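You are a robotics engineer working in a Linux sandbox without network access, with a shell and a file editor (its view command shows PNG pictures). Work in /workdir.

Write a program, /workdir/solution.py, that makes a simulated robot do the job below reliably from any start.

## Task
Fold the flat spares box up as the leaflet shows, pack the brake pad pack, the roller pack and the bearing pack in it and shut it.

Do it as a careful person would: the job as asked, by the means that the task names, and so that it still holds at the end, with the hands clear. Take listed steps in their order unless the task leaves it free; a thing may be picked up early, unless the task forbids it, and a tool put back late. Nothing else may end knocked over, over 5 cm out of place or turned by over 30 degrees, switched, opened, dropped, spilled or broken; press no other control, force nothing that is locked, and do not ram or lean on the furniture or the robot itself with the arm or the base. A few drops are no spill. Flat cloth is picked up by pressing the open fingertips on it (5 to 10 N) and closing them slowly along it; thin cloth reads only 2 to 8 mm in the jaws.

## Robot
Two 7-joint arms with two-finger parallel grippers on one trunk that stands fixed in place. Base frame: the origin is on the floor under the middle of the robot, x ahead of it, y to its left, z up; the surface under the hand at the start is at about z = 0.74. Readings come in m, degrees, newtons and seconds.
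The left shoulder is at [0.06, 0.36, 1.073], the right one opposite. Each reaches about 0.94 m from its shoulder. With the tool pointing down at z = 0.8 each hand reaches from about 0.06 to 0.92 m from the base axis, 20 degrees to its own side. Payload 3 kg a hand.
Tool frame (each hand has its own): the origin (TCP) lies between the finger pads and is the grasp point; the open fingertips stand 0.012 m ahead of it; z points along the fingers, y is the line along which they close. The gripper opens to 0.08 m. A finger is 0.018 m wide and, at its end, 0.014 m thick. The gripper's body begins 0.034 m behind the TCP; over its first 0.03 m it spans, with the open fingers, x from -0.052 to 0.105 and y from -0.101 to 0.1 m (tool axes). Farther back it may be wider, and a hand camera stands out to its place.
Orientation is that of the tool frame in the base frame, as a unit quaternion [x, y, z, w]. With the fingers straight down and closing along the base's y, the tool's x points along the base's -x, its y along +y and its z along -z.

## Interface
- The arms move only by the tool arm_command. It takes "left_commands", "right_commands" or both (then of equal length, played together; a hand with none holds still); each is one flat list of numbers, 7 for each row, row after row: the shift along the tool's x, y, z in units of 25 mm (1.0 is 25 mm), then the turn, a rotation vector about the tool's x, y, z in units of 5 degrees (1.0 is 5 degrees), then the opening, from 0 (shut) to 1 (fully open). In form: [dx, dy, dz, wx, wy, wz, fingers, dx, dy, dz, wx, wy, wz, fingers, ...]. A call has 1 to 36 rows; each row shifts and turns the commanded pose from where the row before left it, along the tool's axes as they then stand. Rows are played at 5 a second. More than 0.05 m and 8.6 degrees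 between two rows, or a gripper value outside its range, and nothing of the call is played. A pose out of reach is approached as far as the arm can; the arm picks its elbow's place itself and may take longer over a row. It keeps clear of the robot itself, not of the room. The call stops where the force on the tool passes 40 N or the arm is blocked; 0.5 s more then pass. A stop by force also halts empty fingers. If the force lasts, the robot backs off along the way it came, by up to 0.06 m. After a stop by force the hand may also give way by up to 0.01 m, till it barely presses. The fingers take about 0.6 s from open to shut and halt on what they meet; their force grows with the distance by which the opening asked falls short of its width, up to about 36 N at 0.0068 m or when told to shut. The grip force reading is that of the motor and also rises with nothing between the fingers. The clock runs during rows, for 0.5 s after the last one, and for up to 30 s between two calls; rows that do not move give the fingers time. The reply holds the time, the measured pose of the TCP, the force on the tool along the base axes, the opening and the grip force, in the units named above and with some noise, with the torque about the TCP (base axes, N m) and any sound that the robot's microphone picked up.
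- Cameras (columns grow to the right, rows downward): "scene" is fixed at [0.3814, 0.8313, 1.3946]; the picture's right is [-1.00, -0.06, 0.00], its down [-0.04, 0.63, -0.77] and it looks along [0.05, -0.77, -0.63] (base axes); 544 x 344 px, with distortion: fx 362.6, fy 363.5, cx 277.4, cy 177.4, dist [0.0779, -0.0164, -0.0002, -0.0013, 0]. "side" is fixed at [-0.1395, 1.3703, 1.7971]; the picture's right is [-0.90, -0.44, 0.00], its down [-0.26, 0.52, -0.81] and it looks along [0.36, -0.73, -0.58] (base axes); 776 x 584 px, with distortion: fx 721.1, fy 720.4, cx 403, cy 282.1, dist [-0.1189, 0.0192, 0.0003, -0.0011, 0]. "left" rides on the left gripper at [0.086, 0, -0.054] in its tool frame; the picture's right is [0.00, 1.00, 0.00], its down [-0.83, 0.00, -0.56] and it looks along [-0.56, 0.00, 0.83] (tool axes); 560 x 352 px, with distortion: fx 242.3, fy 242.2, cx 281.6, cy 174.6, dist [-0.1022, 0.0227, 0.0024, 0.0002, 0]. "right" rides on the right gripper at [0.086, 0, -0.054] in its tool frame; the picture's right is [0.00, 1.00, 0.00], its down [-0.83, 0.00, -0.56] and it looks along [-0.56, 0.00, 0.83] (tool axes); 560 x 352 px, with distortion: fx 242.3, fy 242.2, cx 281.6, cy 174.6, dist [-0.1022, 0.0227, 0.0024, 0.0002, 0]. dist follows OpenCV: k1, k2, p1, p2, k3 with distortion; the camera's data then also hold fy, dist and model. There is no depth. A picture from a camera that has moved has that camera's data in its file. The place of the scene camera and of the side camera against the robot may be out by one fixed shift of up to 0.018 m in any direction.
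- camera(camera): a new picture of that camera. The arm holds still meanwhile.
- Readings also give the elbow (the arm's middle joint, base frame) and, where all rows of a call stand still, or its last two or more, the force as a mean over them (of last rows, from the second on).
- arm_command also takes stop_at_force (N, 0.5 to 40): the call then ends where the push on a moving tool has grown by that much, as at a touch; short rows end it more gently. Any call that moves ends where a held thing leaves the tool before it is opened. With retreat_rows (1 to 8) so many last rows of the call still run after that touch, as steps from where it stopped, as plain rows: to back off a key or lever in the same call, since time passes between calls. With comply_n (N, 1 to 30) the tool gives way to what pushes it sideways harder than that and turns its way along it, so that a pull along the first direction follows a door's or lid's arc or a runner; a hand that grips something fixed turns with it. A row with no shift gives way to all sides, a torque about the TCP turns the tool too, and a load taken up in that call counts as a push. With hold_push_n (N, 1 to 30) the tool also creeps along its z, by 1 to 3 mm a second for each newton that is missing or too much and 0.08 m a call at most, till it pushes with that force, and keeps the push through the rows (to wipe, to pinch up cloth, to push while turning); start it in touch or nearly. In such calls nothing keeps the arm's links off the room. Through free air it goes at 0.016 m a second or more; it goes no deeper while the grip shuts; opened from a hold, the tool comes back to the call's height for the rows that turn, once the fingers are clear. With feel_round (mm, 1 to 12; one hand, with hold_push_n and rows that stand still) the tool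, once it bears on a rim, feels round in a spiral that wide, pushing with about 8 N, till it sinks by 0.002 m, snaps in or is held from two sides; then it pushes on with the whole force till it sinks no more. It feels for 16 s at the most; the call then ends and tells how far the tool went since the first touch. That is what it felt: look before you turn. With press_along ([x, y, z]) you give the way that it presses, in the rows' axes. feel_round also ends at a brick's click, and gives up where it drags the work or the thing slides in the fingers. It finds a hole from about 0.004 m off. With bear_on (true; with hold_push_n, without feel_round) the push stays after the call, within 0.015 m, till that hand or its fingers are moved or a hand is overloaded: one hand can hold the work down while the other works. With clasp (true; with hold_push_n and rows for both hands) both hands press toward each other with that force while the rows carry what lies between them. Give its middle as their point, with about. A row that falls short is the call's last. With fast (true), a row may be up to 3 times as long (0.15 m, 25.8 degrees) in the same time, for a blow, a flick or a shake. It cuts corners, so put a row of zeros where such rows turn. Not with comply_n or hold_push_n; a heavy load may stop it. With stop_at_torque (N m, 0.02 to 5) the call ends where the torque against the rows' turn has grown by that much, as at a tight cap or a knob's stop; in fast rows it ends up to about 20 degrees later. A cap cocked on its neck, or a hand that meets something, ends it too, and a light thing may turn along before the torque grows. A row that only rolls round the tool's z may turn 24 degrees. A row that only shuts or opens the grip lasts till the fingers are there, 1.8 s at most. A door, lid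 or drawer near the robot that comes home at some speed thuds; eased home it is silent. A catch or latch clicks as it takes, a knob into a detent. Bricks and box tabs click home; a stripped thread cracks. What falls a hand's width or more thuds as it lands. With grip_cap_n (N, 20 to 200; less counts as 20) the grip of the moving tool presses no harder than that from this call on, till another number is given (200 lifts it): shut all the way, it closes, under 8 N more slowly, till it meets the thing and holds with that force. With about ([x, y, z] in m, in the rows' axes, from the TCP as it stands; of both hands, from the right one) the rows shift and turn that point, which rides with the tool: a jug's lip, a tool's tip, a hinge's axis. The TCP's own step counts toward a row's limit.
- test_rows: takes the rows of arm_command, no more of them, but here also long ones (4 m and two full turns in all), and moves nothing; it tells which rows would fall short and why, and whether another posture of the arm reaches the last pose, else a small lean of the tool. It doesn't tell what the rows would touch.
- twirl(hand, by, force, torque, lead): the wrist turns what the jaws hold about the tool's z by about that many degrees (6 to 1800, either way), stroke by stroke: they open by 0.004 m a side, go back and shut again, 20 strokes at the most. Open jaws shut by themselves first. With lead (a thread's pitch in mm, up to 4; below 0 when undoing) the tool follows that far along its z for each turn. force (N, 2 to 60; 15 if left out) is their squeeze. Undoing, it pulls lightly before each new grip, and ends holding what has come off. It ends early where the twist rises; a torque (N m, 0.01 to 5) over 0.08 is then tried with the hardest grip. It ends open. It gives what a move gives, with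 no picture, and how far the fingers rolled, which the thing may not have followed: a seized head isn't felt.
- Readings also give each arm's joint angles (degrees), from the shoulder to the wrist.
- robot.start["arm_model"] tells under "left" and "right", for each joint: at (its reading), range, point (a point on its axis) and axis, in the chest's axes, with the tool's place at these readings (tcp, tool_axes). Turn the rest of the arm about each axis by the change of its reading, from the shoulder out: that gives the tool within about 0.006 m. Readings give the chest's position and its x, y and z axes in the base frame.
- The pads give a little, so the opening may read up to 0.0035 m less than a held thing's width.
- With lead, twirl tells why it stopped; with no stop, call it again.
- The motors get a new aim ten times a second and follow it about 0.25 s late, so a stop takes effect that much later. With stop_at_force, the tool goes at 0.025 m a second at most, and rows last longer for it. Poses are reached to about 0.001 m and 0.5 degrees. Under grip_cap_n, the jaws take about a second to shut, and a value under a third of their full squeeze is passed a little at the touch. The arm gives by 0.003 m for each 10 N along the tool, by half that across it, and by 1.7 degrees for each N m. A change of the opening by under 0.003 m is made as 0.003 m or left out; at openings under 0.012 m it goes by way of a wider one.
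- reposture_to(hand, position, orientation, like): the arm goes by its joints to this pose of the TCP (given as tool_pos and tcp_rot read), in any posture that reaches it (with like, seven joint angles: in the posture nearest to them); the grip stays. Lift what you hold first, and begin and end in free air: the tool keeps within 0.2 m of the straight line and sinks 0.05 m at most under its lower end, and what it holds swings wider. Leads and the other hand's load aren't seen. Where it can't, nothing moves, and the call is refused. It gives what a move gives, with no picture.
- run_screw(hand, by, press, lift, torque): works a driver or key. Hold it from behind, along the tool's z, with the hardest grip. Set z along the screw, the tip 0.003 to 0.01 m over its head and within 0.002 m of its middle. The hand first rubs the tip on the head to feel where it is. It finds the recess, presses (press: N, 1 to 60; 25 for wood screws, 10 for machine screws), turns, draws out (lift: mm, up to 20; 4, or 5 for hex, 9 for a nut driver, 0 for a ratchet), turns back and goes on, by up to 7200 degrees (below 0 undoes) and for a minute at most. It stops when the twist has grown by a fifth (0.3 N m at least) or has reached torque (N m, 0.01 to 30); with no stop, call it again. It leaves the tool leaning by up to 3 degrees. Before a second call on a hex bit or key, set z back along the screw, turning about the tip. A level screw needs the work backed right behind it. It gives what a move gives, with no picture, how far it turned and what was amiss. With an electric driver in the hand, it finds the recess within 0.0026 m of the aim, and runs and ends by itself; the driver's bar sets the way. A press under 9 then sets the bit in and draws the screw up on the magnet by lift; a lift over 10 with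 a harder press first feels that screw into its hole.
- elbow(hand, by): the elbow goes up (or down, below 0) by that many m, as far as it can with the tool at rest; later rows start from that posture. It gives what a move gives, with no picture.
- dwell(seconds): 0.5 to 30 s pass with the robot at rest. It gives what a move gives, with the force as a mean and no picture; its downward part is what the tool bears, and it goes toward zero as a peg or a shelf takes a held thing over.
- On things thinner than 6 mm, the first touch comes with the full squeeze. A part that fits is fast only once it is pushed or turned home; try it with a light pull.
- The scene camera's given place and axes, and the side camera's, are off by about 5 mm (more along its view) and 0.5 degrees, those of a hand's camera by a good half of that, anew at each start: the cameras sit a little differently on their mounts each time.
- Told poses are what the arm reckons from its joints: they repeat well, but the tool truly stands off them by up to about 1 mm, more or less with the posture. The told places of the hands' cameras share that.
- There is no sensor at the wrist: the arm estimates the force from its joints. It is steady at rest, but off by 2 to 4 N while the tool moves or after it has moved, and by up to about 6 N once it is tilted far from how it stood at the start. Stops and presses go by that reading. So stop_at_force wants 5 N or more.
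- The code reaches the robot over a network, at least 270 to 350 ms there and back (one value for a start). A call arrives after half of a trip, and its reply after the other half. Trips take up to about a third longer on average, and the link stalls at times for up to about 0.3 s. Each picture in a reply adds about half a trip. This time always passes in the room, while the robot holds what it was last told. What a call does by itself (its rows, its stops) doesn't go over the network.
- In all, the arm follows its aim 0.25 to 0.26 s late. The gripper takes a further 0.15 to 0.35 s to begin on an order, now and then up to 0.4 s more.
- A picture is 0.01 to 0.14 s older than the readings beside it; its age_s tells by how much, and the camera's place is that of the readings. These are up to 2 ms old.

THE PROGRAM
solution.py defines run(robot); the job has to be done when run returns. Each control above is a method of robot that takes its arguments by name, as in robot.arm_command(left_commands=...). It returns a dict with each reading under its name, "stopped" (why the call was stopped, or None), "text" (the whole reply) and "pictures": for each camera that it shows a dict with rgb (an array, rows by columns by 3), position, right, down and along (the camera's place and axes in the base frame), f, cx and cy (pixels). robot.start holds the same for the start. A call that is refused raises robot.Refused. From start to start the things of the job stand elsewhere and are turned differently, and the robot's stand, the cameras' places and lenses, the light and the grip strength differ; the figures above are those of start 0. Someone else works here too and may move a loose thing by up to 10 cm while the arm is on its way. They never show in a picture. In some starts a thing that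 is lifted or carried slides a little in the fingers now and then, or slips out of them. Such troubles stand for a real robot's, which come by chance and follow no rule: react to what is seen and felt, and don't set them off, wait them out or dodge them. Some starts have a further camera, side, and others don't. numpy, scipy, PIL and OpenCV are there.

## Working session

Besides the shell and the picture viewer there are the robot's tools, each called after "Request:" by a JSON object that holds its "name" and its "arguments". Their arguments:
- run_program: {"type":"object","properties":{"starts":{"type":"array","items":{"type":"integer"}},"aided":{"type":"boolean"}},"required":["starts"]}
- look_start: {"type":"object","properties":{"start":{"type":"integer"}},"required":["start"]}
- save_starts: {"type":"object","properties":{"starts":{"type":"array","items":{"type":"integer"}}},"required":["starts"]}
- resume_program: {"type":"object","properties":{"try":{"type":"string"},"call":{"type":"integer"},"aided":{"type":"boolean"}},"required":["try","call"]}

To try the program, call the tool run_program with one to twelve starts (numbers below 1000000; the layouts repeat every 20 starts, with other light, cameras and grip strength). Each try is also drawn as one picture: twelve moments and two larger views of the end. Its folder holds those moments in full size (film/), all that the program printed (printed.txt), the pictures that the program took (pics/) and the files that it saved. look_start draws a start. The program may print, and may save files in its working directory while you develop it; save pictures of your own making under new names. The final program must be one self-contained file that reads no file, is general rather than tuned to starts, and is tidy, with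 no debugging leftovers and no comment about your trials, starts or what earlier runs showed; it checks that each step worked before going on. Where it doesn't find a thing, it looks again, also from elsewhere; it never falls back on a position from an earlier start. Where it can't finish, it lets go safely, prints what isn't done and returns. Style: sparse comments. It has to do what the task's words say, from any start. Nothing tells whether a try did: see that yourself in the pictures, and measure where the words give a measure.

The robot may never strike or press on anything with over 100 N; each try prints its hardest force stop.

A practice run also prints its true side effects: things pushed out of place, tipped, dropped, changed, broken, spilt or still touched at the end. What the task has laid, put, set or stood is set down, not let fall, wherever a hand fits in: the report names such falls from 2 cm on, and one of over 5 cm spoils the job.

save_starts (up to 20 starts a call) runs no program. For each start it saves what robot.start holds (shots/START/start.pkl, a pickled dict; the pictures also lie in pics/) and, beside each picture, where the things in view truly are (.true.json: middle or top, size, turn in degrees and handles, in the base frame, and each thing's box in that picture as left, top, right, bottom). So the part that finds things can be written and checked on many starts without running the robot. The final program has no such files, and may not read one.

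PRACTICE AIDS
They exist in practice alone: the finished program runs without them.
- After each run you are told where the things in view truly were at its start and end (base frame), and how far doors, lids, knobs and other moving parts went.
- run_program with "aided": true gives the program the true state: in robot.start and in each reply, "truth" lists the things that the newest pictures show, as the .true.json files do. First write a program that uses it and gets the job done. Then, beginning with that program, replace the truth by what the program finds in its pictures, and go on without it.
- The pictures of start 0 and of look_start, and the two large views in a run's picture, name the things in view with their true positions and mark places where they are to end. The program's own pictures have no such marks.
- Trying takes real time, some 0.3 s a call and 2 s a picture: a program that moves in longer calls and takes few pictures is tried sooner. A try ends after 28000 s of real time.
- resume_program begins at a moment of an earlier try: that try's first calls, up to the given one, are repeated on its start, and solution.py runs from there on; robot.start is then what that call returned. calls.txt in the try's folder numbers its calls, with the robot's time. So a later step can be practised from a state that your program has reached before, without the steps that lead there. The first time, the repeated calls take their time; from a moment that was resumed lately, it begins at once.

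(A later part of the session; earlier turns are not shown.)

```bash
cd /workdir; wc -l src/*.py; cat dev/build.sh; cat src/d_fold.py
```

```text
  235 src/a_rig.py
  489 src/b_sight.py
  306 src/c_steps.py
  484 src/d_fold.py
   45 src/dbg.py
 1559 total
#!/bin/bash
# build.sh [final | extra files]
cd /workdir
if [ "$1" = final ]; then cat src/a_rig.py src/b_sight.py src/c_steps.py src/d_fold.py | grep -v '#dbg$' > solution.py
else cat src/a_rig.py src/b_sight.py src/c_steps.py src/d_fold.py src/dbg.py dev/truth.py "$@" > solution.py; fi
python3 -m py_compile solution.py


# ---------------------------------------------------------------- folding

def bear_down(job, hand, force, idle, steps=3):
    for _ in range(steps):
        missing = force - (job.force(hand)[2] - idle)
        if missing < 2.5:
            break
        job.go(hand, way(job.aim(hand)[0] - Z * min(3.5, missing / 3.8)), STILL, step=2)


def press(job, hand, x, y, az, lean, gap=60, force=24, height=CARD):
    """Holds the card down with the fingertips; the arm's own give makes the force."""
    z = height + 9 * abs(sin(lean))
    job.go(hand, way([x, y, z + 70], att(az, lean), gap), way([x, y, z + 10]))
    idle = job.force(hand)[2]
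    job.go(hand, *[way([x, y, z + dz]) for dz in (6, 3, 1.5, 0, -1.2, *np.linspace(-2, -force / 6, 2))], STILL)
    bear_down(job, hand, force, idle)
    job.pressing.add(hand)
    log('  press', hand, job.lag(hand), job.force(hand), idle) #dbg
    if job.lag(hand)[2] < 1.5:
        raise Trouble('there is no card under the fingers')


def slide_blank(job):
    """Both hands press on the flat blank, far apart, and take it along."""
    job.set_frame(*job.box.place())
    job.rise(130)
    job.ready(left=way([30, 190, 130], att(90, -12), 80), right=way([0, -115, 130], att(-90, 12), 80))
    job.look()
    if not job.is_at(job.bench.flat):
        press(job, 'left', 30, 190, 90, -12, gap=80, force=12)
        press(job, 'right', 0, -115, -90, 12, gap=80, force=12)
        moves = [(job.axes.T @ ([x, y, TABLE] - job.origin), job.axes.T @ rot(Z, yaw)) for x, y, yaw in job.bench.route(job.box)]
        job.move(**{h: [way(shift + turn @ job.aim(h)[0], turn @ job.aim(h)[1]) for shift, turn in moves] for h in HANDS})
        job.box = job.box.copy(job.bench.route(job.box)[-1])
    job.rise(190)
    job.calibrate(job.look())
    return job.is_at(job.bench.flat, 25)


def toe(p, az, lean):
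    """Shut fingers with their camera toward az and the lower edge of their other side at p."""
    R = att(az, lean)
    return way(p + 9 * R[:, 0], R, 0)


def lift_edge(job, hand, hinge, az, length, tops, push, extra):
    """Pushes against the cut edge of a flat panel and lifts it by friction, so that its crease leaves it ajar.

    Gives the table's level as the hand felt it."""
    out = pol(az)

    def at(r, z):
        return toe(hinge + out * r + Z * z, az, -6)

    def arc(angle, r):
        return at(r * cos(angle), level + 1 + r * sin(angle))

    def felt():
        p, R = job.tip(hand)
        p = p - 9 * R[:, 0] - hinge
        return p @ out, p[2]

    job.go(hand, *[at(length - 14, z) for z in (90, 17, 10, 6)])
    job.go(hand, at(length - 14, 0.5), STILL, step=1.4)
    level = felt()[1] - CARD
    job.go(hand, at(length - 14, 9), at(length + 14, 9), step=12)
    for top in tops:
        z = level + 3
        for r, height in ((13, 2.2), (10, 1), (7, 0.8), (4, 0.8)):
            job.go(hand, at(length + r, z), step=2)
            z += np.clip(level + height - felt()[1], -1.3, 1)
        idle, r = job.force(hand) @ out, length - 2.5
        while True:
            job.go(hand, at(r, z), STILL, step=1.5)
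            pushed, give = job.force(hand) @ out - idle, felt()[0] - r
            if give > 7 or (give > 2.6 and pushed > push - 1):
                break
            if r < length - 15:
                raise Trouble('the edge of the card is not felt where it was seen')
            r -= np.clip((push + 1 - pushed) / 3, 1, 2.5)
        hinge = hinge + out * (felt()[0] - length)
        log('  lift', hand, 'lev %.1f z %.1f edge %.1f give %.1f push %.1f' % (level, felt()[1], r + give - length, give, pushed)) #dbg
        job.go(hand, *[arc(a, length - give - extra * min(1, a / 16)) for a in np.arange(0, top + 1, 150 / length)[1:]])
        log('  top r %.1f' % (np.hypot(felt()[0], felt()[1] - level) - length), job.force(hand)) #dbg
        job.go(hand, *[STILL] * 6, *[arc(a, length - 3) for a in np.linspace(top, 5, 8)], arc(5, length + 2),
               at(length + 14, 7), step=9)
    job.go(hand, at(length + 14, 95))
    return level


def bend(job, hand, hinge, az, length, top, hold, swing):
    """Gets under a panel that stands ajar and pushes it over to top, from where it springs back part of the way."""
    out = pol(az)

    def at(angle, back=0):
        lean = np.interp(angle, [30, 100], [-8, 6])
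        normal = out * sin(angle) - Z * cos(angle)
        edge = hinge + Z * CARD / 2 + length * (out * cos(angle) + Z * sin(angle)) + normal * CARD / 2
        along = max(angle, 92.5 - lean)
        p = (edge - 11 * (out * cos(along) + Z * sin(along)) - out * np.interp(angle, [9, 19, 50, 70], [0, 3, 2, 0])
             + normal * (back - np.interp(angle, [50, 70], [0, 1.6])))
        p[2] = max(p[2], hinge[2] + 2)
        return toe(p, az + swing * np.clip((angle - 20) / 40, 0, 1), lean)

    job.go(hand, *[toe(hinge + out * (length + 14) + Z * z, az, -6) for z in (95, 20, 7)])
    job.go(hand, *[at(a) for a in np.linspace(9, top, int(top / 5))], step=8)
    log('  bend', job.lag(hand), job.force(hand)); show(job, 'top') #dbg
    job.wait(hold)
    job.go(hand, *[at(a, 4) for a in np.linspace(top, 70, 6)], way(at(70, 8)[0] + 60 * Z), step=20)


# The folding hand; a point of the crease and the way to the free edge; the panel's length; how far it is bent over and
# how far it has to stay; where the other hand presses (x, y, azimuth, lean, gap).
Fold = namedtuple('Fold', 'hand hinge az length top enough holder swing hold tops push extra', defaults=(0, 8, (39,), 9, 4))
FOLDS = {
    'far side': Fold('left', (91.5, 15), 0, 53.5, 159, 82, (-45, -10, -170, 17, 60)),
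    'near side': Fold('right', (-91.5, -15), 180, 53.5, 159, 82, (38, 10, 0, 15, 60), 15),
    'front wall': Fold('right', (0, -86.5), -90, 112, 90, 30, (0, 165, 90, 10, 76), 0, 4, (17, 45), 7.5, 2),
    'near wing': Fold('right', (-87.5, 235), 180, 45.5, 150, 84, (50, 245, 10, 20, 60), 15),
    'far wing': Fold('left', (87.5, 255), 0, 45.5, 150, 84, (-35, 240, -170, 15, 60)),
    'flap': Fold('left', (0, 303.5), 90, 45, 110, 52, (0, 165, -90, 5, 60)),
}


def above(x, y, az, lean, gap):
    return way([x, y, 125], att(az, lean), gap)


def fold_panel(job, name):
    fold = FOLDS[name]
    hand, hinge = fold.hand, np.array([*fold.hinge, 0.0])
    loose = {name: (-2, min(fold.top, 110)), **{ear: (-50, 10) for ear in NAMES if 'ear' in ear.split() and PANELS[ear][0] == name}}
    job.rise(100)
    job.ready(**{hand: toe(hinge + pol(fold.az) * fold.length + 120 * Z, fold.az, -6), OTHER[hand]: above(*fold.holder)})
    job.look(loose)
    if job.box[name] >= fold.enough:
        return True
    press(job, OTHER[hand], *fold.holder)
    top = fold.top + 6 * (job.box[name] > fold.top / 3)
    if job.box[name] < 7:
        hinge[2] = lift_edge(job, hand, hinge, fold.az, fold.length, fold.tops, fold.push, fold.extra)
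        job.look({name: (-2, 40)}, hands=[hand])
        if job.box[name] < 7:
            return False
    bend(job, hand, hinge, fold.az, fold.length, top, fold.hold, fold.swing)
    job.rise(125, [OTHER[hand]])
    job.look(loose)
    return job.box[name] >= fold.enough


def fold_ear(job, hand, sx, sy, start, top):
    """Swings an ear in with one finger and pinches it toward its side wall with the other behind that."""
    R, z = att(90 * sy), 38
    wall = 91.5 + 46.6 / np.tan(np.radians(min(93, job.box['far side' if sx > 0 else 'near side'])))

    def at(angle, gap=48, back=0):
        r = 42 if angle < 90 else np.interp(angle, [90, 120], [25, 45])
        inward = r * sin(angle) - (CARD / 2 + back) * cos(angle) - (17 if angle < 90 else 0)
        outward = r * cos(angle) + (CARD / 2 + back) * sin(angle)
        gap = np.interp(angle, [0, 60], [0, gap])
        tilt = rot(Y, -sx * np.interp(angle, [-20, 40], [10, 0]))
        return way([sx * (wall - inward + gap / 2), sy * (92.8 + outward), z], tilt @ R, gap)

    first, last = at(start, back=11), at(85, back=4)
    pinch = at(top, CARD / 2 + 45 * sin(top) - CARD / 2 * cos(top))
    astride = way([sx * (wall - 17), pinch[0][1], z], R, 48)
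    job.go(hand, way(first[0] + 50 * Z, *first[1:]), first)
    job.go(hand, *[at(a) for a in np.linspace(start, 120, int((120 - start) / 10) + 1)[1:]], astride, pinch, STILL, STILL, step=9)
    job.wait(6)
    show(job, 'pinched') #dbg
    job.go(hand, astride, STILL, STILL, at(120), at(100, back=3), last, way(last[0] + 60 * Z), step=12)


def fold_ears(job, end):
    hand, sy, top, enough, holder = (('left', 1, 157, 86, (0, -178, -90, 10, 76)) if end == 'back'
                                     else ('right', -1, 138, 66, (0, 165, 90, 10, 76)))
    ears = {f'{side} {end} ear': sx for side, sx in (('near', -1), ('far', 1))[::sy]}
    loose, viewpoint = {ear: (-50, 125) for ear in ears}, way([0, 150 * sy, 130], att(90 * sy), 48)
    job.rise(100)
    job.ready(**{hand: viewpoint, OTHER[hand]: above(*holder)})
    job.look(loose)
    undone = [ear for ear in ears if job.box[ear] < enough]
    if undone:
        press(job, OTHER[hand], *holder)
        for ear in undone:
            fold_ear(job, hand, ears[ear], sy, min(job.box[ear] - 4, 60), top + 4 * (job.box[ear] > 50))
        job.rise(125, [OTHER[hand]])
        job.go(hand, viewpoint)
        job.look(loose)
    return all(job.box[ear] >= enough for ear in ears)


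def roll_over(job):
    """Stands the front wall up and rolls its top and the inner wall over the ears, till the fingers pinch them."""
    R, outside, front = att(-180), -87.4, job.box['front wall']
    curl = job.box['wall top'] + job.box['inner wall']
    reach, wide = (43, 60) if curl < 20 else (34, 50)

    def at(y, z, gap):
        """The pad of the finger nearer the lid at y."""
        return way([0, y - gap / 2, z], R, gap)

    def astride(y, z, gap, tilt=40):
        """The pad of the outer finger at y and z, the other one higher."""
        return way([0, y + gap / 2 * cos(tilt), z + gap / 2 * sin(tilt)], rot(X, tilt) @ R, gap)

    def spot(wall, top, inner, r):
        """A point on the outside of the inner wall, for the three panels' angles from upright."""
        return [-86.5, CARD / 2] + sum(length * np.array([sin(a), cos(a)]) for length, a in (
            (53.3, wall), (6.7, top), (r, inner), (CARD / 2, inner - 90)))

    def stand(angle, back=0):
        (y, z), (end, _) = [spot(angle - 90, angle - 90, angle - 90 + curl, r) for r in (reach, 52)]
        return at(min(y, end) - 17.2 - back, z - 2, wide)

    def over(angle, gap=None):
        # At the end the finger slides toward the crease, which keeps the tabs high enough to clear the base.
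        if curl < 20:
            y, z = spot(0, min(0.7 * angle, 70), angle, np.interp(angle, [50, 80, 90, 105, 150, 180], [43, 52, 44, 46, 45, 38]))
        else:
            y, z = spot(0, max(0, angle - 112), angle, np.interp(angle, [80, 90, 115, 150, 180], [42, 34, 36, 45, 38]))
        return at(y - (13.5 if angle < 90 else 0), z, gap or y - outside)

    if curl > 65:
        # The outer finger stands the wall up, and the other one comes down on the curled part from above.
        before = -100 - 62 * cos(front)
        arc = [astride(outside - 48 * cos(a), max(26, 48 * sin(a)), 80) for a in np.linspace(front - 10, 90, 8)]
        job.go('right', astride(before, 110, 80), astride(before, max(26, 48 * sin(front - 10)), 80), STILL)
        job.settle()
        job.go('right', *arc, step=6)
        show(job, 'stood') #dbg
        job.go('right', way(gap=62), STILL, astride(outside, 48, 62), way(gap=48), STILL, astride(outside, 48, 48), step=4)
        show(job, 'astride') #dbg
        job.go('right', astride(outside, 48, 40, 20), over(112), step=3, turn=4)
    else:
        start = min(front + 2, 70)
        first = stand(start, 12)
        job.go('right', way(first[0] + 40 * Z, R, wide), first, STILL)
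        job.settle()
        job.go('right', *[stand(a) for a in np.linspace(start, 88, 8)],
               *[over(a, wide) for a in (22, 35, 50, 65, 80, 90) if a > curl + 10], step=8)
        show(job, 'stood') #dbg
        job.go('right', over(100, wide), over(108, wide), way(gap=over(108)[2]), STILL, STILL, STILL, over(108), step=5)
    show(job, 'over') #dbg
    if job.go('right', *[over(a) for a in range(112, 161, 4)], STILL, step=5, options=dict(stop_at_force=32)):
        log('  wedged', job.tip('right')[0], job.force('right'), job.gap('right')) #dbg
        raise Trouble('the inner wall is wedged on the ears')
    job.go('right', over(166), STILL, STILL, over(172), STILL, STILL, step=2)
    for _ in range(3):
        job.go('right', way([0, -83.4, 19.5], R, 0), *[STILL] * 4, step=0.7, options=dict(grip_cap_n=200))
        show(job, 'pinched'); log(job.lag('right'), job.force('right'), job.gap('right'), job.heard) #dbg
        if 7 < job.gap('right') < 10.5:
            return
        job.go('right', way(gap=20), STILL, STILL, way([0, -77.5, 13]), way([0, -80.3, 15], gap=14), STILL, step=2)
    raise Trouble('the inner wall does not come up to the ears')


def press_tabs(job):
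    """The palm pushes the inner wall down, while the tilted inner finger keeps its tabs over their slots."""
    (_, middle, _), thick, idle = job.tip('right')[0], job.gap('right'), job.force('right')[2]
    R, job.heard = rot(X, -8) @ att(-180), ''
    job.go('right', way([0, middle, 19], gap=13), *[STILL] * 4)
    for nudge in (1.2, 2.2, 0.4, 3, 1.2):
        y = middle + thick / 2 - job.gap('right') / 2 - nudge
        job.go('right', way([0, y, 14], R), way([0, y, 4]), STILL, step=1.4, turn=4)
        bear_down(job, 'right', 32, idle, 5)
        log('  tabs %.1f' % nudge, job.tip('right')[0], job.force('right'), job.gap('right'), job.reply['right_grip_force'], job.heard); show(job, '') #dbg
        if 'click' in job.heard:
            job.wait(3)
            break
        job.go('right', way([0, y, 14]), step=4)
    job.go('right', way([0, y, 14]), way([0, middle, 18], att(-180), 24), STILL, way(gap=46), STILL, STILL, step=3)
    job.go('right', way([0, middle, 100]))


LOCKED = {'wall top': 88, 'inner wall': 91, 'front wall': 90}
UNLOCKED = [{'wall top': 0, 'inner wall': 0, 'front wall': (10, 75)},
            *[{'wall top': angle, 'front wall': (10, 75), 'inner wall': (-10, 110)} for angle in (5, 30)]]


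def lock_front(job):
    def locked():
        job.rise(125)
        job.go('right', way([0, -150, 130], att(-90)))
        job.look(LOCKED, *UNLOCKED)
        return job.box['front wall'] > 82

    if locked():
        return True
    job.ready(left=above(*FOLDS['front wall'].holder))
    press(job, 'left', *FOLDS['front wall'].holder)
    roll_over(job)
    press_tabs(job)
    return locked()


# ---------------------------------------------------------------- the tray and the lid

def on_front_wall(hand, tilt=0, z=25, lift=0, gap=None):
    """The hand astride the front wall while the tray is tipped up about its back crease."""
    hinge, R = np.array([0, 86.5, CARD / 2]), rot(X, -tilt)
    return way(hinge + R @ ([0, -83.2, z] - hinge) + lift * Z, R @ att(0 if hand == 'left' else -180), gap)


def take_tray(job, hand):
    tilt = job.box['base']
    job.go(hand, on_front_wall(hand, tilt, 100, gap=40), on_front_wall(hand, tilt), way(gap=0), STILL, STILL,
           options=dict(grip_cap_n=200))
    log('  tray grip', job.gap(hand), job.lag(hand)) #dbg
    if not 6 < job.gap(hand) < 14:
        raise Trouble('the front wall is not in the fingers')
    return tilt


def tip_tray(job, hand, start, end):
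    job.go(hand, *[on_front_wall(hand, a, lift=1) for a in np.linspace(start, end, int(abs(end - start) / 4) + 2)])


def slide_tray(job, hand, tilt, place):
    job.box = job.box.copy(place)
    job.set_frame(*place)
    job.go(hand, on_front_wall(hand, tilt, lift=1), on_front_wall(hand, tilt), step=12, turn=3)


def leave_tray(job, hand, tilt):
    job.go(hand, way(gap=36), STILL, STILL, on_front_wall(hand, tilt, 100))


def raise_back_wall(job):
    """Tips the tray up till the back wall is square to it, and leaves the box lying on its lid."""
    job.rise(130)
    job.go('right', way([-40, -260, 200], att(-120)))
    job.posture('left', [0, -83.2, 200], att(0), 57)
    job.look(STANDING, LAID)
    tip_tray(job, 'left', take_tray(job, 'left'), 88)
    show(job, '88') #dbg
    job.wait(3)
    tip_tray(job, 'left', 88, 40)
    slide_tray(job, 'left', 40, job.bench.laid)
    leave_tray(job, 'left', 40)
    job.posture('left', [60, 260, 200], att(10), 60)
    job.posture('right', [-150, 220, 200], att(-170), 30)
    job.look(LAID, STANDING)
    return job.box['base'] > 25 and job.is_at(job.bench.laid, 30)


def stand_tray(job):
    job.rise(200)
    job.move(left=[way([40, 350, 220], att(90))], right=[way([0, -60, 220], att(-120))])
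    job.look(LAID, STANDING)
    tilt = take_tray(job, 'right')
    slide_tray(job, 'right', tilt, job.bench.standing)
    tip_tray(job, 'right', tilt, 0)
    leave_tray(job, 'right', 0)
    job.go('right', way([0, -120, 160], att(-90)))
    job.look(STANDING, LAID)
    return job.box['base'] < 4 and job.is_at(job.bench.standing, 30)


def on_lid(angle, back=0, r=None):
    """Shut fingers on the outside of the lid, r from its crease; angle is the lid's against the table."""
    r, lean = r or np.interp(angle, [70, 105], [150, 125]), np.interp(angle, [110, 150], [45, 30])
    wall = min(89, angle - np.interp(angle, [34, 60], [0, 10]))
    crease = np.array([0, 86.5 + 53 * cos(wall), CARD / 2 + 53 * sin(wall)])
    normal = np.array([0, sin(angle), -cos(angle)])
    p = crease + r * np.array([0, cos(angle), sin(angle)]) + normal * (CARD / 2 + 9 * abs(sin(angle + lean)) + back)
    return way(p, att(90, lean), 0)


def swing_lid(start, end):
    return [on_lid(a) for a in np.linspace(start, end, int(abs(end - start) / 4) + 2)]


def on_flap(lid, flap, back=0):
    """Shut fingers on the outside of the flap; lid and flap are their angles against the table."""
    crease = np.array([0, 86.5 + 164 * cos(lid), 54.5 + 164 * sin(lid)])
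    r = min(33, (crease[2] - 69) / -sin(flap))
    normal = np.array([0, sin(flap), -cos(flap)])
    return toe(crease + r * np.array([0, cos(flap), sin(flap)]) + normal * (CARD / 2 + back), -90, 30)


SHUT = {'back wall': 89, 'lid': (80, 96), 'flap': 90}
AJAR = [{'lid': angle, 'back wall': (15, 92), 'flap': (40, 100)} for angle in range(0, 72, 12)]
LOWERED = [{'back wall': 89, 'lid': (55, 80), 'flap': angle} for angle in range(52, 96, 6)]
BEFORE_BOX = way([0, -170, 210], att(-90, 12), 80)


def lid_angle(job):
    return job.box['back wall'] + job.box['lid']


def is_shut(job):
    job.move(left=[way([20, 330, 300], att(90, 10), 80)], right=[BEFORE_BOX])
    views, tray = job.look(SHUT, *AJAR), footprint(job.box.outlines()[:1])
    return lid_angle(job) > 175 and not any(
        tray[cells(spot)] for view in views for name in PACKS for spot, _ in sightings(view, name, 20))


def lower_lid(job):
    """Gets behind the lid and pushes it over till its flap hangs above the front wall."""
    into_lid = np.linalg.inv(job.box.frames()[NAMES.index('lid')]) @ rigid(rot(Z, job.box.state[3]), job.box.state[:3])
    start = next((a for a in range(156, 20, -2) if (into_lid @ [*on_lid(a)[0], 1])[2] < -14), 20)
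    p, R, _ = on_lid(start, r=190) if start < 60 else on_lid(start, 20)
    job.ready(left=way([0, p[1], 300], R, 0))
    if start < 112:
        press(job, 'right', 0, -83.4, -90, 8, height=55.5)
        job.wait(4)
    job.go('left', way(p + 50 * Z), way(p), step=25)
    job.go('left', *swing_lid(start, max(start, 112)), step=10)
    job.rise(75, ['right'])
    job.go('right', BEFORE_BOX)
    job.go('left', *swing_lid(max(start, 112), 156), step=10)
    job.look(*LOWERED, *AJAR, hands=['right'])
    if lid_angle(job) < 140:
        raise Trouble('the lid has slipped off the fingers')


def shut_lid(job):
    job.set_frame(*job.box.place())
    job.rise(130, ['right'])
    if is_shut(job):
        return True
    lower_lid(job)
    flap = lid_angle(job) + job.box['flap']
    job.go('left', on_lid(156))
    job.go('right', way([0, -150, 130], att(-90, 30), 0), on_flap(156, flap, 25), on_flap(156, flap, 5),
           *[on_flap(156, a) for a in np.linspace(flap, 266, 10)])
    angles = np.linspace(156, 169, 6)
    job.move(left=[on_lid(a) for a in angles], right=[on_flap(a, min(272, a + 110)) for a in angles])
    job.go('right', on_flap(169, 272, 15), BEFORE_BOX)
    job.go('left', *swing_lid(169, 180.5), step=3)
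    show(job, '182'); log(job.lag('left'), job.force('left')) #dbg
    job.wait(8)
    job.go('left', *swing_lid(180, 165), way([0, 150, 200], att(90), 80))
    job.wait(5)
    return is_shut(job)


# ---------------------------------------------------------------- the job

def work(job):
    job.insist('find the box and the packs', survey)
    for name in PACKS:
        job.insist(f'move the {name} out of the way', clear_away, name)
    job.insist('slide the blank within reach of both hands', slide_blank)

    job.posture('left', [150, 40, 200], att(0), 55)
    job.posture('right', [-60, -60, 200], att(-170, 10), 38)
    for name in ('far side', 'near side'):
        job.insist(f'fold up the {name} wall', fold_panel, name)
    job.go('right', way([-60, -150, 130], att(-130)))
    for end in ('back', 'front'):
        job.insist(f'fold in the {end} ears', fold_ears, end)
    job.insist('fold up the front wall', fold_panel, 'front wall')
    job.insist('lock the inner wall', lock_front)
    job.insist('fold up the back wall', raise_back_wall)
    for name in ('near wing', 'far wing'):
        job.insist(f'fold up the {name}', fold_panel, name)
    job.move(left=[way([60, 330, 130], att(45))], right=[way([0, 165, 130], att(-90))])
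    job.posture('left', [0, 335, 130], att(90), 58)
    job.insist('fold up the flap', fold_panel, 'flap')
    job.insist('stand the tray on its base', stand_tray)

    for name in PACKS:
        job.insist(f'pack the {name}', pack_in, name)
    job.insist('shut the lid', shut_lid)


def run(robot):
    job = Job(robot)
    try:
        work(job)
        print('The box is folded, packed and shut.')
    except (Unfinished, Trouble) as what:
        print(f'Stopped; not done: {what}, and the steps after it.')
    if job.load:
        try:
            put_aside(job)
        except Trouble as trouble:
            print(f'The pack in the hand could not be set down properly: {trouble}')
    job.back_off()
```

```bash
cd /workdir; cat src/a_rig.py src/c_steps.py
```

```text
"""Folds the flat spares box, packs the three packs in it and shuts it.

Lengths are in mm and angles in degrees. Poses are those of the fingertips in a work frame that lies on the table,
mostly the box's own: origin in the middle of its base, y toward the lid, x toward the wall farther from the robot.
"""
import re
from collections import namedtuple

import cv2
import numpy as np
from scipy.linalg import block_diag
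from scipy.ndimage import gaussian_filter1d, maximum_filter1d
from scipy.optimize import least_squares
from scipy.spatial import ConvexHull
from scipy.spatial.transform import Rotation

X, Y, Z = np.eye(3)
HANDS = ('left', 'right')
OTHER = {'left': 'right', 'right': 'left'}
TABLE = 740.0
TIP = 12.0
CARD = 2.8


class Trouble(Exception):
    """A step went wrong and may be tried again."""


class Unfinished(Exception):
    """A step went wrong too often."""


def sin(a):
    return np.sin(np.radians(a))


def cos(a):
    return np.cos(np.radians(a))


def unit(v):
    return np.asarray(v, float) / np.linalg.norm(v)


def wrap(a, period=360):
    return (a + period / 2) % period - period / 2


def rot(axis, angle):
    return Rotation.from_rotvec(unit(axis) * np.radians(angle)).as_matrix()


def rotvec(R):
    return np.degrees(Rotation.from_matrix(R).as_rotvec())


def pol(az):
    return np.array([cos(az), sin(az), 0.0])


def rigid(R=np.eye(3), p=(0, 0, 0)):
    T = np.eye(4)
    T[:3, :3], T[:3, 3] = R, p
    return T


def att(az, lean=0):
    """Fingers down, the hand's camera toward azimuth az, the wrist leaning that way by lean."""
    return rot(pol(az + 90), lean) @ np.column_stack([pol(az), pol(az + 90) * -1, -Z])


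# ---------------------------------------------------------------- arms

SHOULDER = {'left': np.array([60, 360, 1073.0]), 'right': np.array([60, -360, 1073.0])}
LINKS = [(0, 0, 0), (0, 0, -90), (0, 316, 90), (82.5, 0, 90), (-82.5, 384, -90), (0, 0, 90), (88, 0, 90)]
JOINT_SIGN, JOINT_ZERO = np.array([1, 1, 1, -1, 1, -1, 1]), np.array([0, 0, 0, 0, 0, 180, 45])
SEEDS = [(0, 50, 50, 125, -60, 45, roll) for roll in (-45, -140, 50)]
JOINT_LO, JOINT_HI = np.array([-164, -99, -164, 6, -164, -33, -209]), np.array([164, 99, 164, 174, 164, 179, 119])


def link_frames(hand, q):
    T, frames = rigid(p=SHOULDER['right']), []
    for (a, d, twist), angle in zip(LINKS, JOINT_SIGN * np.asarray(q) + JOINT_ZERO):
        ct, st, c, s = cos(twist), sin(twist), cos(angle), sin(angle)
        T = T @ np.array([[c, -s, 0, a], [s * ct, c * ct, -st, -d * st], [s * st, c * st, ct, d * ct], [0, 0, 0, 1]])
        frames.append(T)
    frames.append(T @ rigid(rot(Z, 135), 207 * Z))
    mirror = np.diag([1, -1 if hand == 'left' else 1, 1, 1])
    return [mirror @ f @ mirror for f in frames]


def swivel(hand, q):
    """How far the elbow is swung outward from straight up."""
    frames = link_frames(hand, q)
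    wrist, elbow = unit(frames[4][:3, 3] - SHOULDER[hand]), frames[3][:3, 3] - SHOULDER[hand]
    up = unit(Z - wrist * wrist[2])
    return np.degrees(np.arctan2(elbow @ np.cross(up, wrist) * (1 if hand == 'left' else -1), elbow @ up))


def joints_for(hand, p, R, elbow, seeds):
    """Joint angles for a pose of the TCP, as far from their limits as can be found from these seeds."""
    def miss(q):
        T = link_frames(hand, q)[-1]
        return np.r_[(p - T[:3, 3]) / 5, rotvec(R @ T[:3, :3].T), 0.3 * wrap(elbow - swivel(hand, q))]

    found = []
    for q in np.array(seeds, float):
        for _ in range(30):
            e = miss(q)
            if np.abs(e).max() < 0.05:
                break
            J = np.column_stack([(e - miss(q + 0.01 * d)) / 0.01 for d in np.eye(7)])
            dq = np.linalg.solve(J.T @ J + 1e-4 * np.eye(7), J.T @ e)
            q = np.clip(q + dq * min(1, 20 / np.abs(dq).max()), JOINT_LO, JOINT_HI)
        found.append((min((q - JOINT_LO).min(), (JOINT_HI - q).min()) - 20 * np.abs(e).max(), tuple(q)))
    return list(max(found)[1])


def way(p=None, R=None, gap=None):
    """A waypoint; what is left out stays as it is."""
    return None if p is None else np.array(p, float), R, gap


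STILL = way()


class Rig:
    def __init__(self, robot):
        self.robot, self.reply, self.heard, self.pressing = robot, robot.start, '', set()
        self.origin, self.axes = TABLE * Z, np.eye(3)
        self.target = {h: self.tcp(h) for h in HANDS}
        self.opening = {h: self.gap(h) for h in HANDS}

    def set_frame(self, x=0.0, y=0.0, yaw=0.0):
        self.origin, self.axes = np.array([x, y, TABLE]), rot(Z, yaw)

    def tcp(self, hand):
        return (1000 * np.array(self.reply[hand + '_tool_pos']),
                Rotation.from_quat(self.reply[hand + '_tcp_rot']).as_matrix())

    def _to_frame(self, p, R):
        return self.axes.T @ (p + TIP * R[:, 2] - self.origin), self.axes.T @ R

    def _to_tcp(self, p, R):
        R = self.axes @ R
        return self.origin + self.axes @ p - TIP * R[:, 2], R

    def tip(self, hand):
        return self._to_frame(*self.tcp(hand))

    def aim(self, hand):
        return self._to_frame(*self.target[hand])

    def lag(self, hand):
        return self.tip(hand)[0] - self.aim(hand)[0]

    def force(self, hand):
        return self.axes.T @ np.array(self.reply[hand + '_contact_force'])

    def gap(self, hand):
        return min(80.0, 1000 * self.reply[hand + '_finger_gap'])

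    def _rows(self, hand, waypoints, step, turn):
        (p0, R0), gap, rows = self.aim(hand), self.opening[hand], []
        for p, R, g in waypoints:
            p, R, gap = p0 if p is None else p, R0 if R is None else R, gap if g is None else g
            w = rotvec(R0.T @ R)
            n = int(np.ceil(max(1, np.linalg.norm(p - p0) / step, np.linalg.norm(w) / turn) - 1e-6))
            rows += [(p0 + (p - p0) * k / n, R0 @ Rotation.from_rotvec(np.radians(w) * k / n).as_matrix(), gap)
                     for k in range(1, n + 1)]
            p0, R0 = p, R
        return rows

    def move(self, step=35, turn=8, options=None, restarts=4, **paths):
        """Plays the waypoints of one hand or both. True if stop_at_force ended the move."""
        plan = {hand: self._rows(hand, path, step, turn) for hand, path in paths.items()}
        total = max(map(len, plan.values()))
        for done in range(0, total, 36):
            commands = {}
            for hand, rows in plan.items():
                numbers = []
                for k in range(done, min(done + 36, total)):
                    p, R, self.opening[hand] = rows[min(k, len(rows) - 1)]
                    (p0, R0), (p, R) = self.target[hand], self._to_tcp(p, R)
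                    numbers += [*R0.T @ (p - p0) / 25, *rotvec(R0.T @ R) / 5, np.clip(self.opening[hand] / 80, 0, 1)]
                    self.target[hand] = p, R
                commands[hand + '_commands'] = [float(v) for v in numbers]
            self.reply = self.robot.arm_command(**commands, **(options or {}))
            self.heard += str(self.reply.get('heard', ''))
            why = self.reply['stopped'] or next((key for key in self.reply if 'out of reach' in key), None)
            if why:
                break
        else:
            return False
        holding = {hand: [way(*self.aim(hand))] for hand in self.pressing - plan.keys()}
        self.target = {hand: self.tcp(hand) for hand in HANDS}
        if holding and restarts:
            self.move(4, turn, None, restarts - 1, **holding)
        if 'as was asked' in why:
            return True
        # Card that shifts in the jaws stops a move without anything being amiss.
        if not restarts or 'held thing left' not in why:
            raise Trouble(why)
        log('  restart', why[:60]) #dbg
        done += max(0, int(re.search(r'row (\d+)', why)[1]) - 2)
        return self.move(step, turn, options, restarts - 1, **{hand: rows[done:] or rows[-1:] for hand, rows in plan.items()})

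    def go(self, hand, *waypoints, **how):
        return self.move(**{hand: waypoints}, **how)

    def settle(self):
        """Takes up the small, lasting offset between where the free hands were sent and where they stand."""
        for hand in set(HANDS) - self.pressing:
            self.target[hand] = 0.3 * self.target[hand][0] + 0.7 * self.tcp(hand)[0], self.target[hand][1]

    def wait(self, seconds):
        self.reply = self.robot.dwell(seconds=seconds)

    def posture(self, hand, p, R, elbow, seeds=SEEDS):
        """Goes to a pose in free air. True if it found a way to arrive with the elbow swung outward by elbow."""
        at, axes = self._to_tcp(np.array(p, float), R)
        try:
            self.reply = self.robot.reposture_to(
                hand=hand, position=[float(v) for v in at / 1000],
                orientation=[float(v) for v in Rotation.from_matrix(axes).as_quat()],
                like=[float(v) for v in joints_for(hand, at, axes, elbow, seeds)])
        except self.robot.Refused:
            log('POSTURE REFUSED', hand, p, elbow) #dbg
            self.go(hand, way(p, R))
            return False
        self.target[hand] = self.tcp(hand)
        if self.reply['stopped']:
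            self.target = {h: self.tcp(h) for h in HANDS}
            raise Trouble(self.reply['stopped'])
        return True


# ---------------------------------------------------------------- looking and trying again

OVERHEAD = att(180, -30)
ELBOW = {'left': 60, 'right': 38}
LAID = {'back wall': 0, 'base': (4, 60)}
STANDING = {'base': 0, 'back wall': (0, 60)}


class Job(Rig):
    """The robot, and what it knows of the table, the box and the packs."""

    def __init__(self, robot):
        super().__init__(robot)
        self.mounts, self.table, self.box, self.packs = Mounts(), None, None, {}
        self.bench, self.load = None, None

    def views(self, hands=HANDS, pictures=None):
        tools = {h: (rigid(self.tcp(h)[1], self.tcp(h)[0] - TABLE * Z), self.gap(h)) for h in HANDS}
        return [View((pictures or self.robot.camera(camera=h)['pictures'])[h], h, tools, self.mounts[h]) for h in hands]

    def look(self, *guesses, hands=HANDS):
        """Finds the box anew and works in its frame; each guess names the folds that may have changed."""
        views = self.views(hands)
        self.settle()

        def best(reach, *boxes):
            return max((fit(box, views, self.mounts, guess, reach) for box in boxes if box for guess in guesses or [{}]),
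                       key=lambda found: 2 * found.matched - found.in_sight)

        box = best(10, self.box)
        if not box.sure():
            log('UNSURE', box.state, box.matched, box.in_sight, box.doubt[:4]) #dbg
            box = best(26, self.box, find_box(views, box, 30))
        if not box.sure():
            log('LOST', box.state, box.matched, box.in_sight, box.doubt[:4]) #dbg
            raise Trouble('the box is not seen where it should be')
        self.box = box
        self.set_frame(*box.place())
        return views

    def calibrate(self, views):
        """The flat blank shows how the hands' cameras sit on their mounts."""
        self.mounts = self.box.refine(views, self.mounts, np.r_[10, 10, 0.3, 3, np.full(len(NAMES), 0.3)])
        self.set_frame(*self.box.place())

    def is_at(self, place, within=15):
        return np.linalg.norm((self.box.place() - place) * [1, 1, 3]) < within

    def rise(self, z, hands=HANDS):
        low = {h: self.tip(h)[0] for h in hands if self.aim(h)[0][2] < z - 1}
        self.pressing -= set(low)
        if low:
            self.move(**{h: [way(p + 12 * Z), way([*p[:2], z])] for h, p in low.items()})

    def ready(self, **poses):
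        """Brings the hands to these poses in free air and swings the elbows out, away from awkward postures."""
        self.move(**{hand: [pose] for hand, pose in poses.items()})
        for hand in poses:
            for _ in range(5):
                joints = self.reply[hand + '_joint angles']
                now = swivel(hand, joints)
                if abs(ELBOW[hand] - now) < 14:
                    break
                if not self.posture(hand, *self.aim(hand), np.clip(ELBOW[hand], now - 22, now + 22), [joints]):
                    break

    def back_off(self):
        """Lets go of the box and lifts both hands."""
        for hand in sorted(HANDS, key=lambda h: h in self.pressing):
            try:
                if 4 < self.gap(hand) < 75 and hand not in self.pressing and not (self.load and hand == 'right'):
                    self.go(hand, way(gap=np.clip(self.gap(hand) + 24, 46, 80)), *[STILL] * 4)
                self.rise(170, [hand])
            except Trouble as trouble:
                print(f'The {hand} hand does not come free: {trouble}')

    def insist(self, what, step, *args, tries=6):
        """Repeats a step till it finds its work done."""
        for _ in range(tries):
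            try:
                if step(self, *args):
                    return
                print(f'Not done yet: {what}.')
            except Trouble as trouble:
                print(f'Not done yet: {what} ({trouble}).')
            self.back_off()
        raise Unfinished(what)


def survey(job):
    """Finds the blank, the table and the packs."""
    views = job.views(pictures=job.robot.start['pictures'])
    job.set_frame()
    for x, y in ((480, 0), (400, 100), (540, -100)):
        job.ready(left=way([x, y + 250, 290], OVERHEAD, 80), right=way([x, y - 220, 290], OVERHEAD, 80))
        views += job.views()
        job.box = find_box(views, Box(450, 150, 0), 60)
        if job.box:
            break
    else:
        return False
    job.set_frame(*job.box.place())
    job.ready(left=way([20, 150, 220], att(90)), right=way([0, -150, 220], att(-90)))
    views += job.look()
    job.calibrate(views)
    job.table = Table(views, job.box)
    job.bench = Bench(job.table)
    for name in PACKS:
        job.packs[name] = find_pack(name, views, job.table.top) or search_pack(job, name)
    return True


class Bench:
    """Where the box is worked on: flat, laid on its lid, and standing; between the table's edge and the leaflet."""

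    def __init__(self, table):
        def flat(x):
            return np.array([x, np.interp(x, [400, 450], [25, 50]), np.interp(x, [400, 450, 530], [8, 15, 22])])

        def cramped(x):
            camera = flat(x) * [1, 1, 0] + rot(Z, flat(x)[2]) @ [209, 15, 0]
            return (max(0, table.near + 160 - x) ** 2 + 1.2 * max(0, 18 - table.from_leaflet[cells(camera)]) ** 2
                    + 0.01 * (x - 450) ** 2)

        self.table, self.flat = table, flat(min(range(396, 560, 2), key=cramped))
        self.laid = np.array([max(self.flat[0], 412) + 221.5 * sin(25), 185 - 221.5 * cos(25), 25])
        self.standing = np.array([max(480, table.near + 170), 10, 8])

    def route(self, box):
        """The places by which the flat blank gets to its own without touching the leaflet."""
        way_there, places = self.flat - box.place(), []
        for share in np.linspace(0, 1, int((np.hypot(*way_there[:2]) + 3.5 * abs(way_there[2])) / 8) + 2):
            place = box.place() + share * way_there
            spare = self.table.from_leaflet[cells(np.vstack(box.copy(place).outlines()))].min()
            places.append(place - X * np.clip(12 - spare, 0, 4 * len(places)))
        return places

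    def apart(self, box):
        """How far each place on the table is from where the box and the fingers have to go."""
        passing = [outline for place in self.route(box) for outline in box.copy(place).outlines()]
        working = Box(*self.flat).outlines() + [Box(*place).outlines()[0] for place in (self.laid, self.standing)]
        return np.minimum(distance(footprint(passing)) - 12, distance(footprint(working)) - 40)


# ---------------------------------------------------------------- moving packs

GRIP, CARRY = 11, 78
Load = namedtuple('Load', 'pack width az lean')


def reach_over(job, p, R, gap=None):
    """Moves the right hand across the table, round the leaflet's end."""
    here, p = job.aim('right')[0], np.array(p, float)
    beyond = max(here, p, key=lambda q: q[0])
    via = [way([560, beyond[1], max(here[2], p[2])], R, gap)] * bool(min(here[0], p[0]) < 560 < beyond[0])
    job.go('right', *via, way(p, R, gap), step=30)
    if p[2] > 100:
        job.ready(right=STILL)


def see_pack(job, name, expected=None):
    """The pack, by its outline; its colour alone will do where it is expected."""
    views, tray = job.views(['right']), footprint(job.box.outlines()[:1])
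    if expected and all(np.linalg.norm(spot - expected.at) > 25 for spot, _ in sightings(views[0], name, expected.at[2])):
        expected = None
    return (find_pack(name, views, job.table.top & ~tray, 0, job.box.bodies())
            or find_pack(name, views, tray, CARD, job.box.bodies()) or expected)


def search_pack(job, name):
    job.set_frame()
    job.rise(130, ['right'])
    for p, R in (([470, -200, 290], OVERHEAD), ([480, -60, 250], att(-90)), ([420, -330, 290], OVERHEAD),
                 ([560, -250, 290], att(180)), ([400, -250, 250], att(-20))):
        reach_over(job, p, R)
        pack = see_pack(job, name)
        if pack:
            return pack
    raise Trouble(f'the {name} is nowhere in sight')


def grip_for(job, pack):
    """Azimuth, lean and width of the grip that keeps clearest of the other things and is within the arm's reach."""
    things = distance(footprint([p.corners() for p in job.packs.values() if p.name != pack.name] + job.box.outlines()[:1]))
    options = []
    for quarter in range(4):
        az, width = wrap(pack.yaw + 90 * quarter + 90) - 90, pack.size[1 - quarter % 2]
        for lean in (0, -12, 12, -20, 20):
            R = att(az, lean)
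            fingers = pack.at + block((-9, 9), (-width / 2 - 22, width / 2 + 22), (0,)) @ R.T
            hand = pack.at + np.vstack([block((-31, 31), (-102, 102), (-47,)), block((-52, 110), (-20, 20), (-52,))]) @ R.T
            wrist = np.linalg.norm((pack.at - 219 * R[:, 2] - SHOULDER['right'])[:2])
            spare = np.array([2 * things[cells(fingers)].min() - 16, wrist - 298, 100 - abs(az + 100), 55 - width,
                              (job.table.from_leaflet[cells(hand)] + 0.5 * hand[:, 2]).min() - 20])
            options.append((np.minimum(spare, 0).sum() - 0.5 * abs(lean) - 0.01 * abs(az + 110), az, lean, width))
    return max(options)[1:]


def take_pack(job, name):
    """Comes down on the pack in stages, looking each time, since it may have been moved."""
    job.set_frame()
    job.rise(CARRY, ['right'])
    stages = [130, 55]
    for _ in range(7):
        pack = job.packs[name]
        az, lean, width = grip_for(job, pack)
        reach_over(job, [*pack.at[:2], stages[0]], att(az, lean), min(80, width + 22))
        seen = job.packs[name] = see_pack(job, name) or search_pack(job, name)
        log('  pack', name, seen.at, seen.yaw, seen.size, '%.2f' % seen.score, az, lean) #dbg
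        if np.linalg.norm(seen.at - pack.at) > 12 or job.aim('right')[0][2] > 140:
            job.rise(130, ['right'])
            stages = [130, 55]
        elif len(stages) == 1:
            break
        else:
            stages.pop(0)
    else:
        raise Trouble(f'the {name} does not keep its place')
    az, (x, y, z) = az + wrap(seen.yaw - az, 90), seen.at - seen.size * Z / 2
    job.go('right', way([x, y, z + seen.size[2] + 10], att(az, lean)))
    if job.go('right', way([x, y, z + GRIP]), step=5, options=dict(stop_at_force=14)):
        raise Trouble(f'a finger met something beside the {name}')
    job.go('right', way(gap=0), STILL, options=dict(grip_cap_n=30))
    job.load = Load(seen, width, az, lean)
    check_load(job)
    job.go('right', way([x, y, z + 25]), way([x, y, CARRY]), step=15)
    check_load(job)


def check_load(job):
    pack, width, *_ = job.load
    log('  load', job.gap('right'), job.force('right')) #dbg
    if not width - 6 < job.gap('right') < width + 3:
        job.load = None
        job.go('right', way(gap=min(80, width + 22)), STILL, STILL)
        job.rise(130, ['right'])
        job.packs[pack.name] = see_pack(job, pack.name) or search_pack(job, pack.name)
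        raise Trouble(f'the {pack.name} is not in the fingers')


def put_pack(job, x, y, az, floor=0):
    """Sets the held pack down at this place of the table and finds it there."""
    pack, width, _, lean = job.load
    job.set_frame()
    job.rise(CARRY, ['right'])
    reach_over(job, [x, y, CARRY], att(az, lean))
    check_load(job)
    gently = dict(stop_at_force=14)
    if not job.go('right', way([x, y, floor + GRIP + 9]), step=5, options=gently):
        job.go('right', way([x, y, floor + GRIP - 0.7]), STILL, step=1.5, options=gently)
    log('  put', job.tip('right')[0], job.force('right')) #dbg
    if job.tip('right')[0][2] > floor + GRIP + 30:
        raise Trouble(f'the {pack.name} came down on a wall')
    job.load = None
    job.go('right', way(gap=width + 7), STILL, STILL, way([x, y, 130]))
    expected = Pack(pack.name, [x, y, floor + pack.size[2] / 2], az, pack.size)
    job.packs[pack.name] = see_pack(job, pack.name, expected) or search_pack(job, pack.name)


def put_aside(job):
    pack, table = job.load.pack, job.table
    others = distance(footprint([p.corners() for p in job.packs.values() if p.name != pack.name]))
    reach = np.linalg.norm((GRID - SHOULDER['right'])[..., :2], axis=2)
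    spare = np.min([job.bench.apart(job.box) - 48, others - 62, table.from_edge - 45, table.from_leaflet - 110,
                    reach - 335, (reach - 335) / 5, 680 - reach, -100 - GRID[..., 1], np.full(reach.shape, 15)], axis=0)
    score = spare - 0.04 * np.linalg.norm(GRID - pack.at, axis=2)
    put_pack(job, *GRID[np.unravel_index(score.argmax(), score.shape)][:2], np.clip(job.load.az, -160, -90))


def in_the_way(job, name):
    return job.bench.apart(job.box)[cells(job.packs[name].corners())].min() < 0


def clear_away(job, name):
    if in_the_way(job, name) and not job.load:
        job.set_frame()
        job.move(left=[way([420, 300, 260], att(90))], right=[STILL])
        take_pack(job, name)
    if job.load:
        put_aside(job)
    return not in_the_way(job, name)


# Where each pack goes in the tray, and the hand's azimuth.
SLOTS = {'brake pad pack': (27, -24, -90), 'roller pack': (-41, -16, -180), 'bearing pack': (0, 48, -90)}


def is_packed(job, name):
    corners = (job.packs[name].corners() - job.box.state[:3]) @ rot(Z, job.box.state[3])
    return (np.abs(corners - [0, 3, 0]).max(0) < [94, 86, 54]).all()


def pack_in(job, name):
    if job.load:
        put_aside(job)
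    if is_packed(job, name):
        return True
    take_pack(job, name)
    if job.load.lean:
        put_aside(job)
        take_pack(job, name)
    (x, y, yaw), (u, v, az) = job.box.place(), SLOTS[name]
    put_pack(job, *(np.array([x, y, 0]) + rot(Z, yaw) @ [u, v, 0])[:2], yaw + az, CARD)
    return is_packed(job, name)
```

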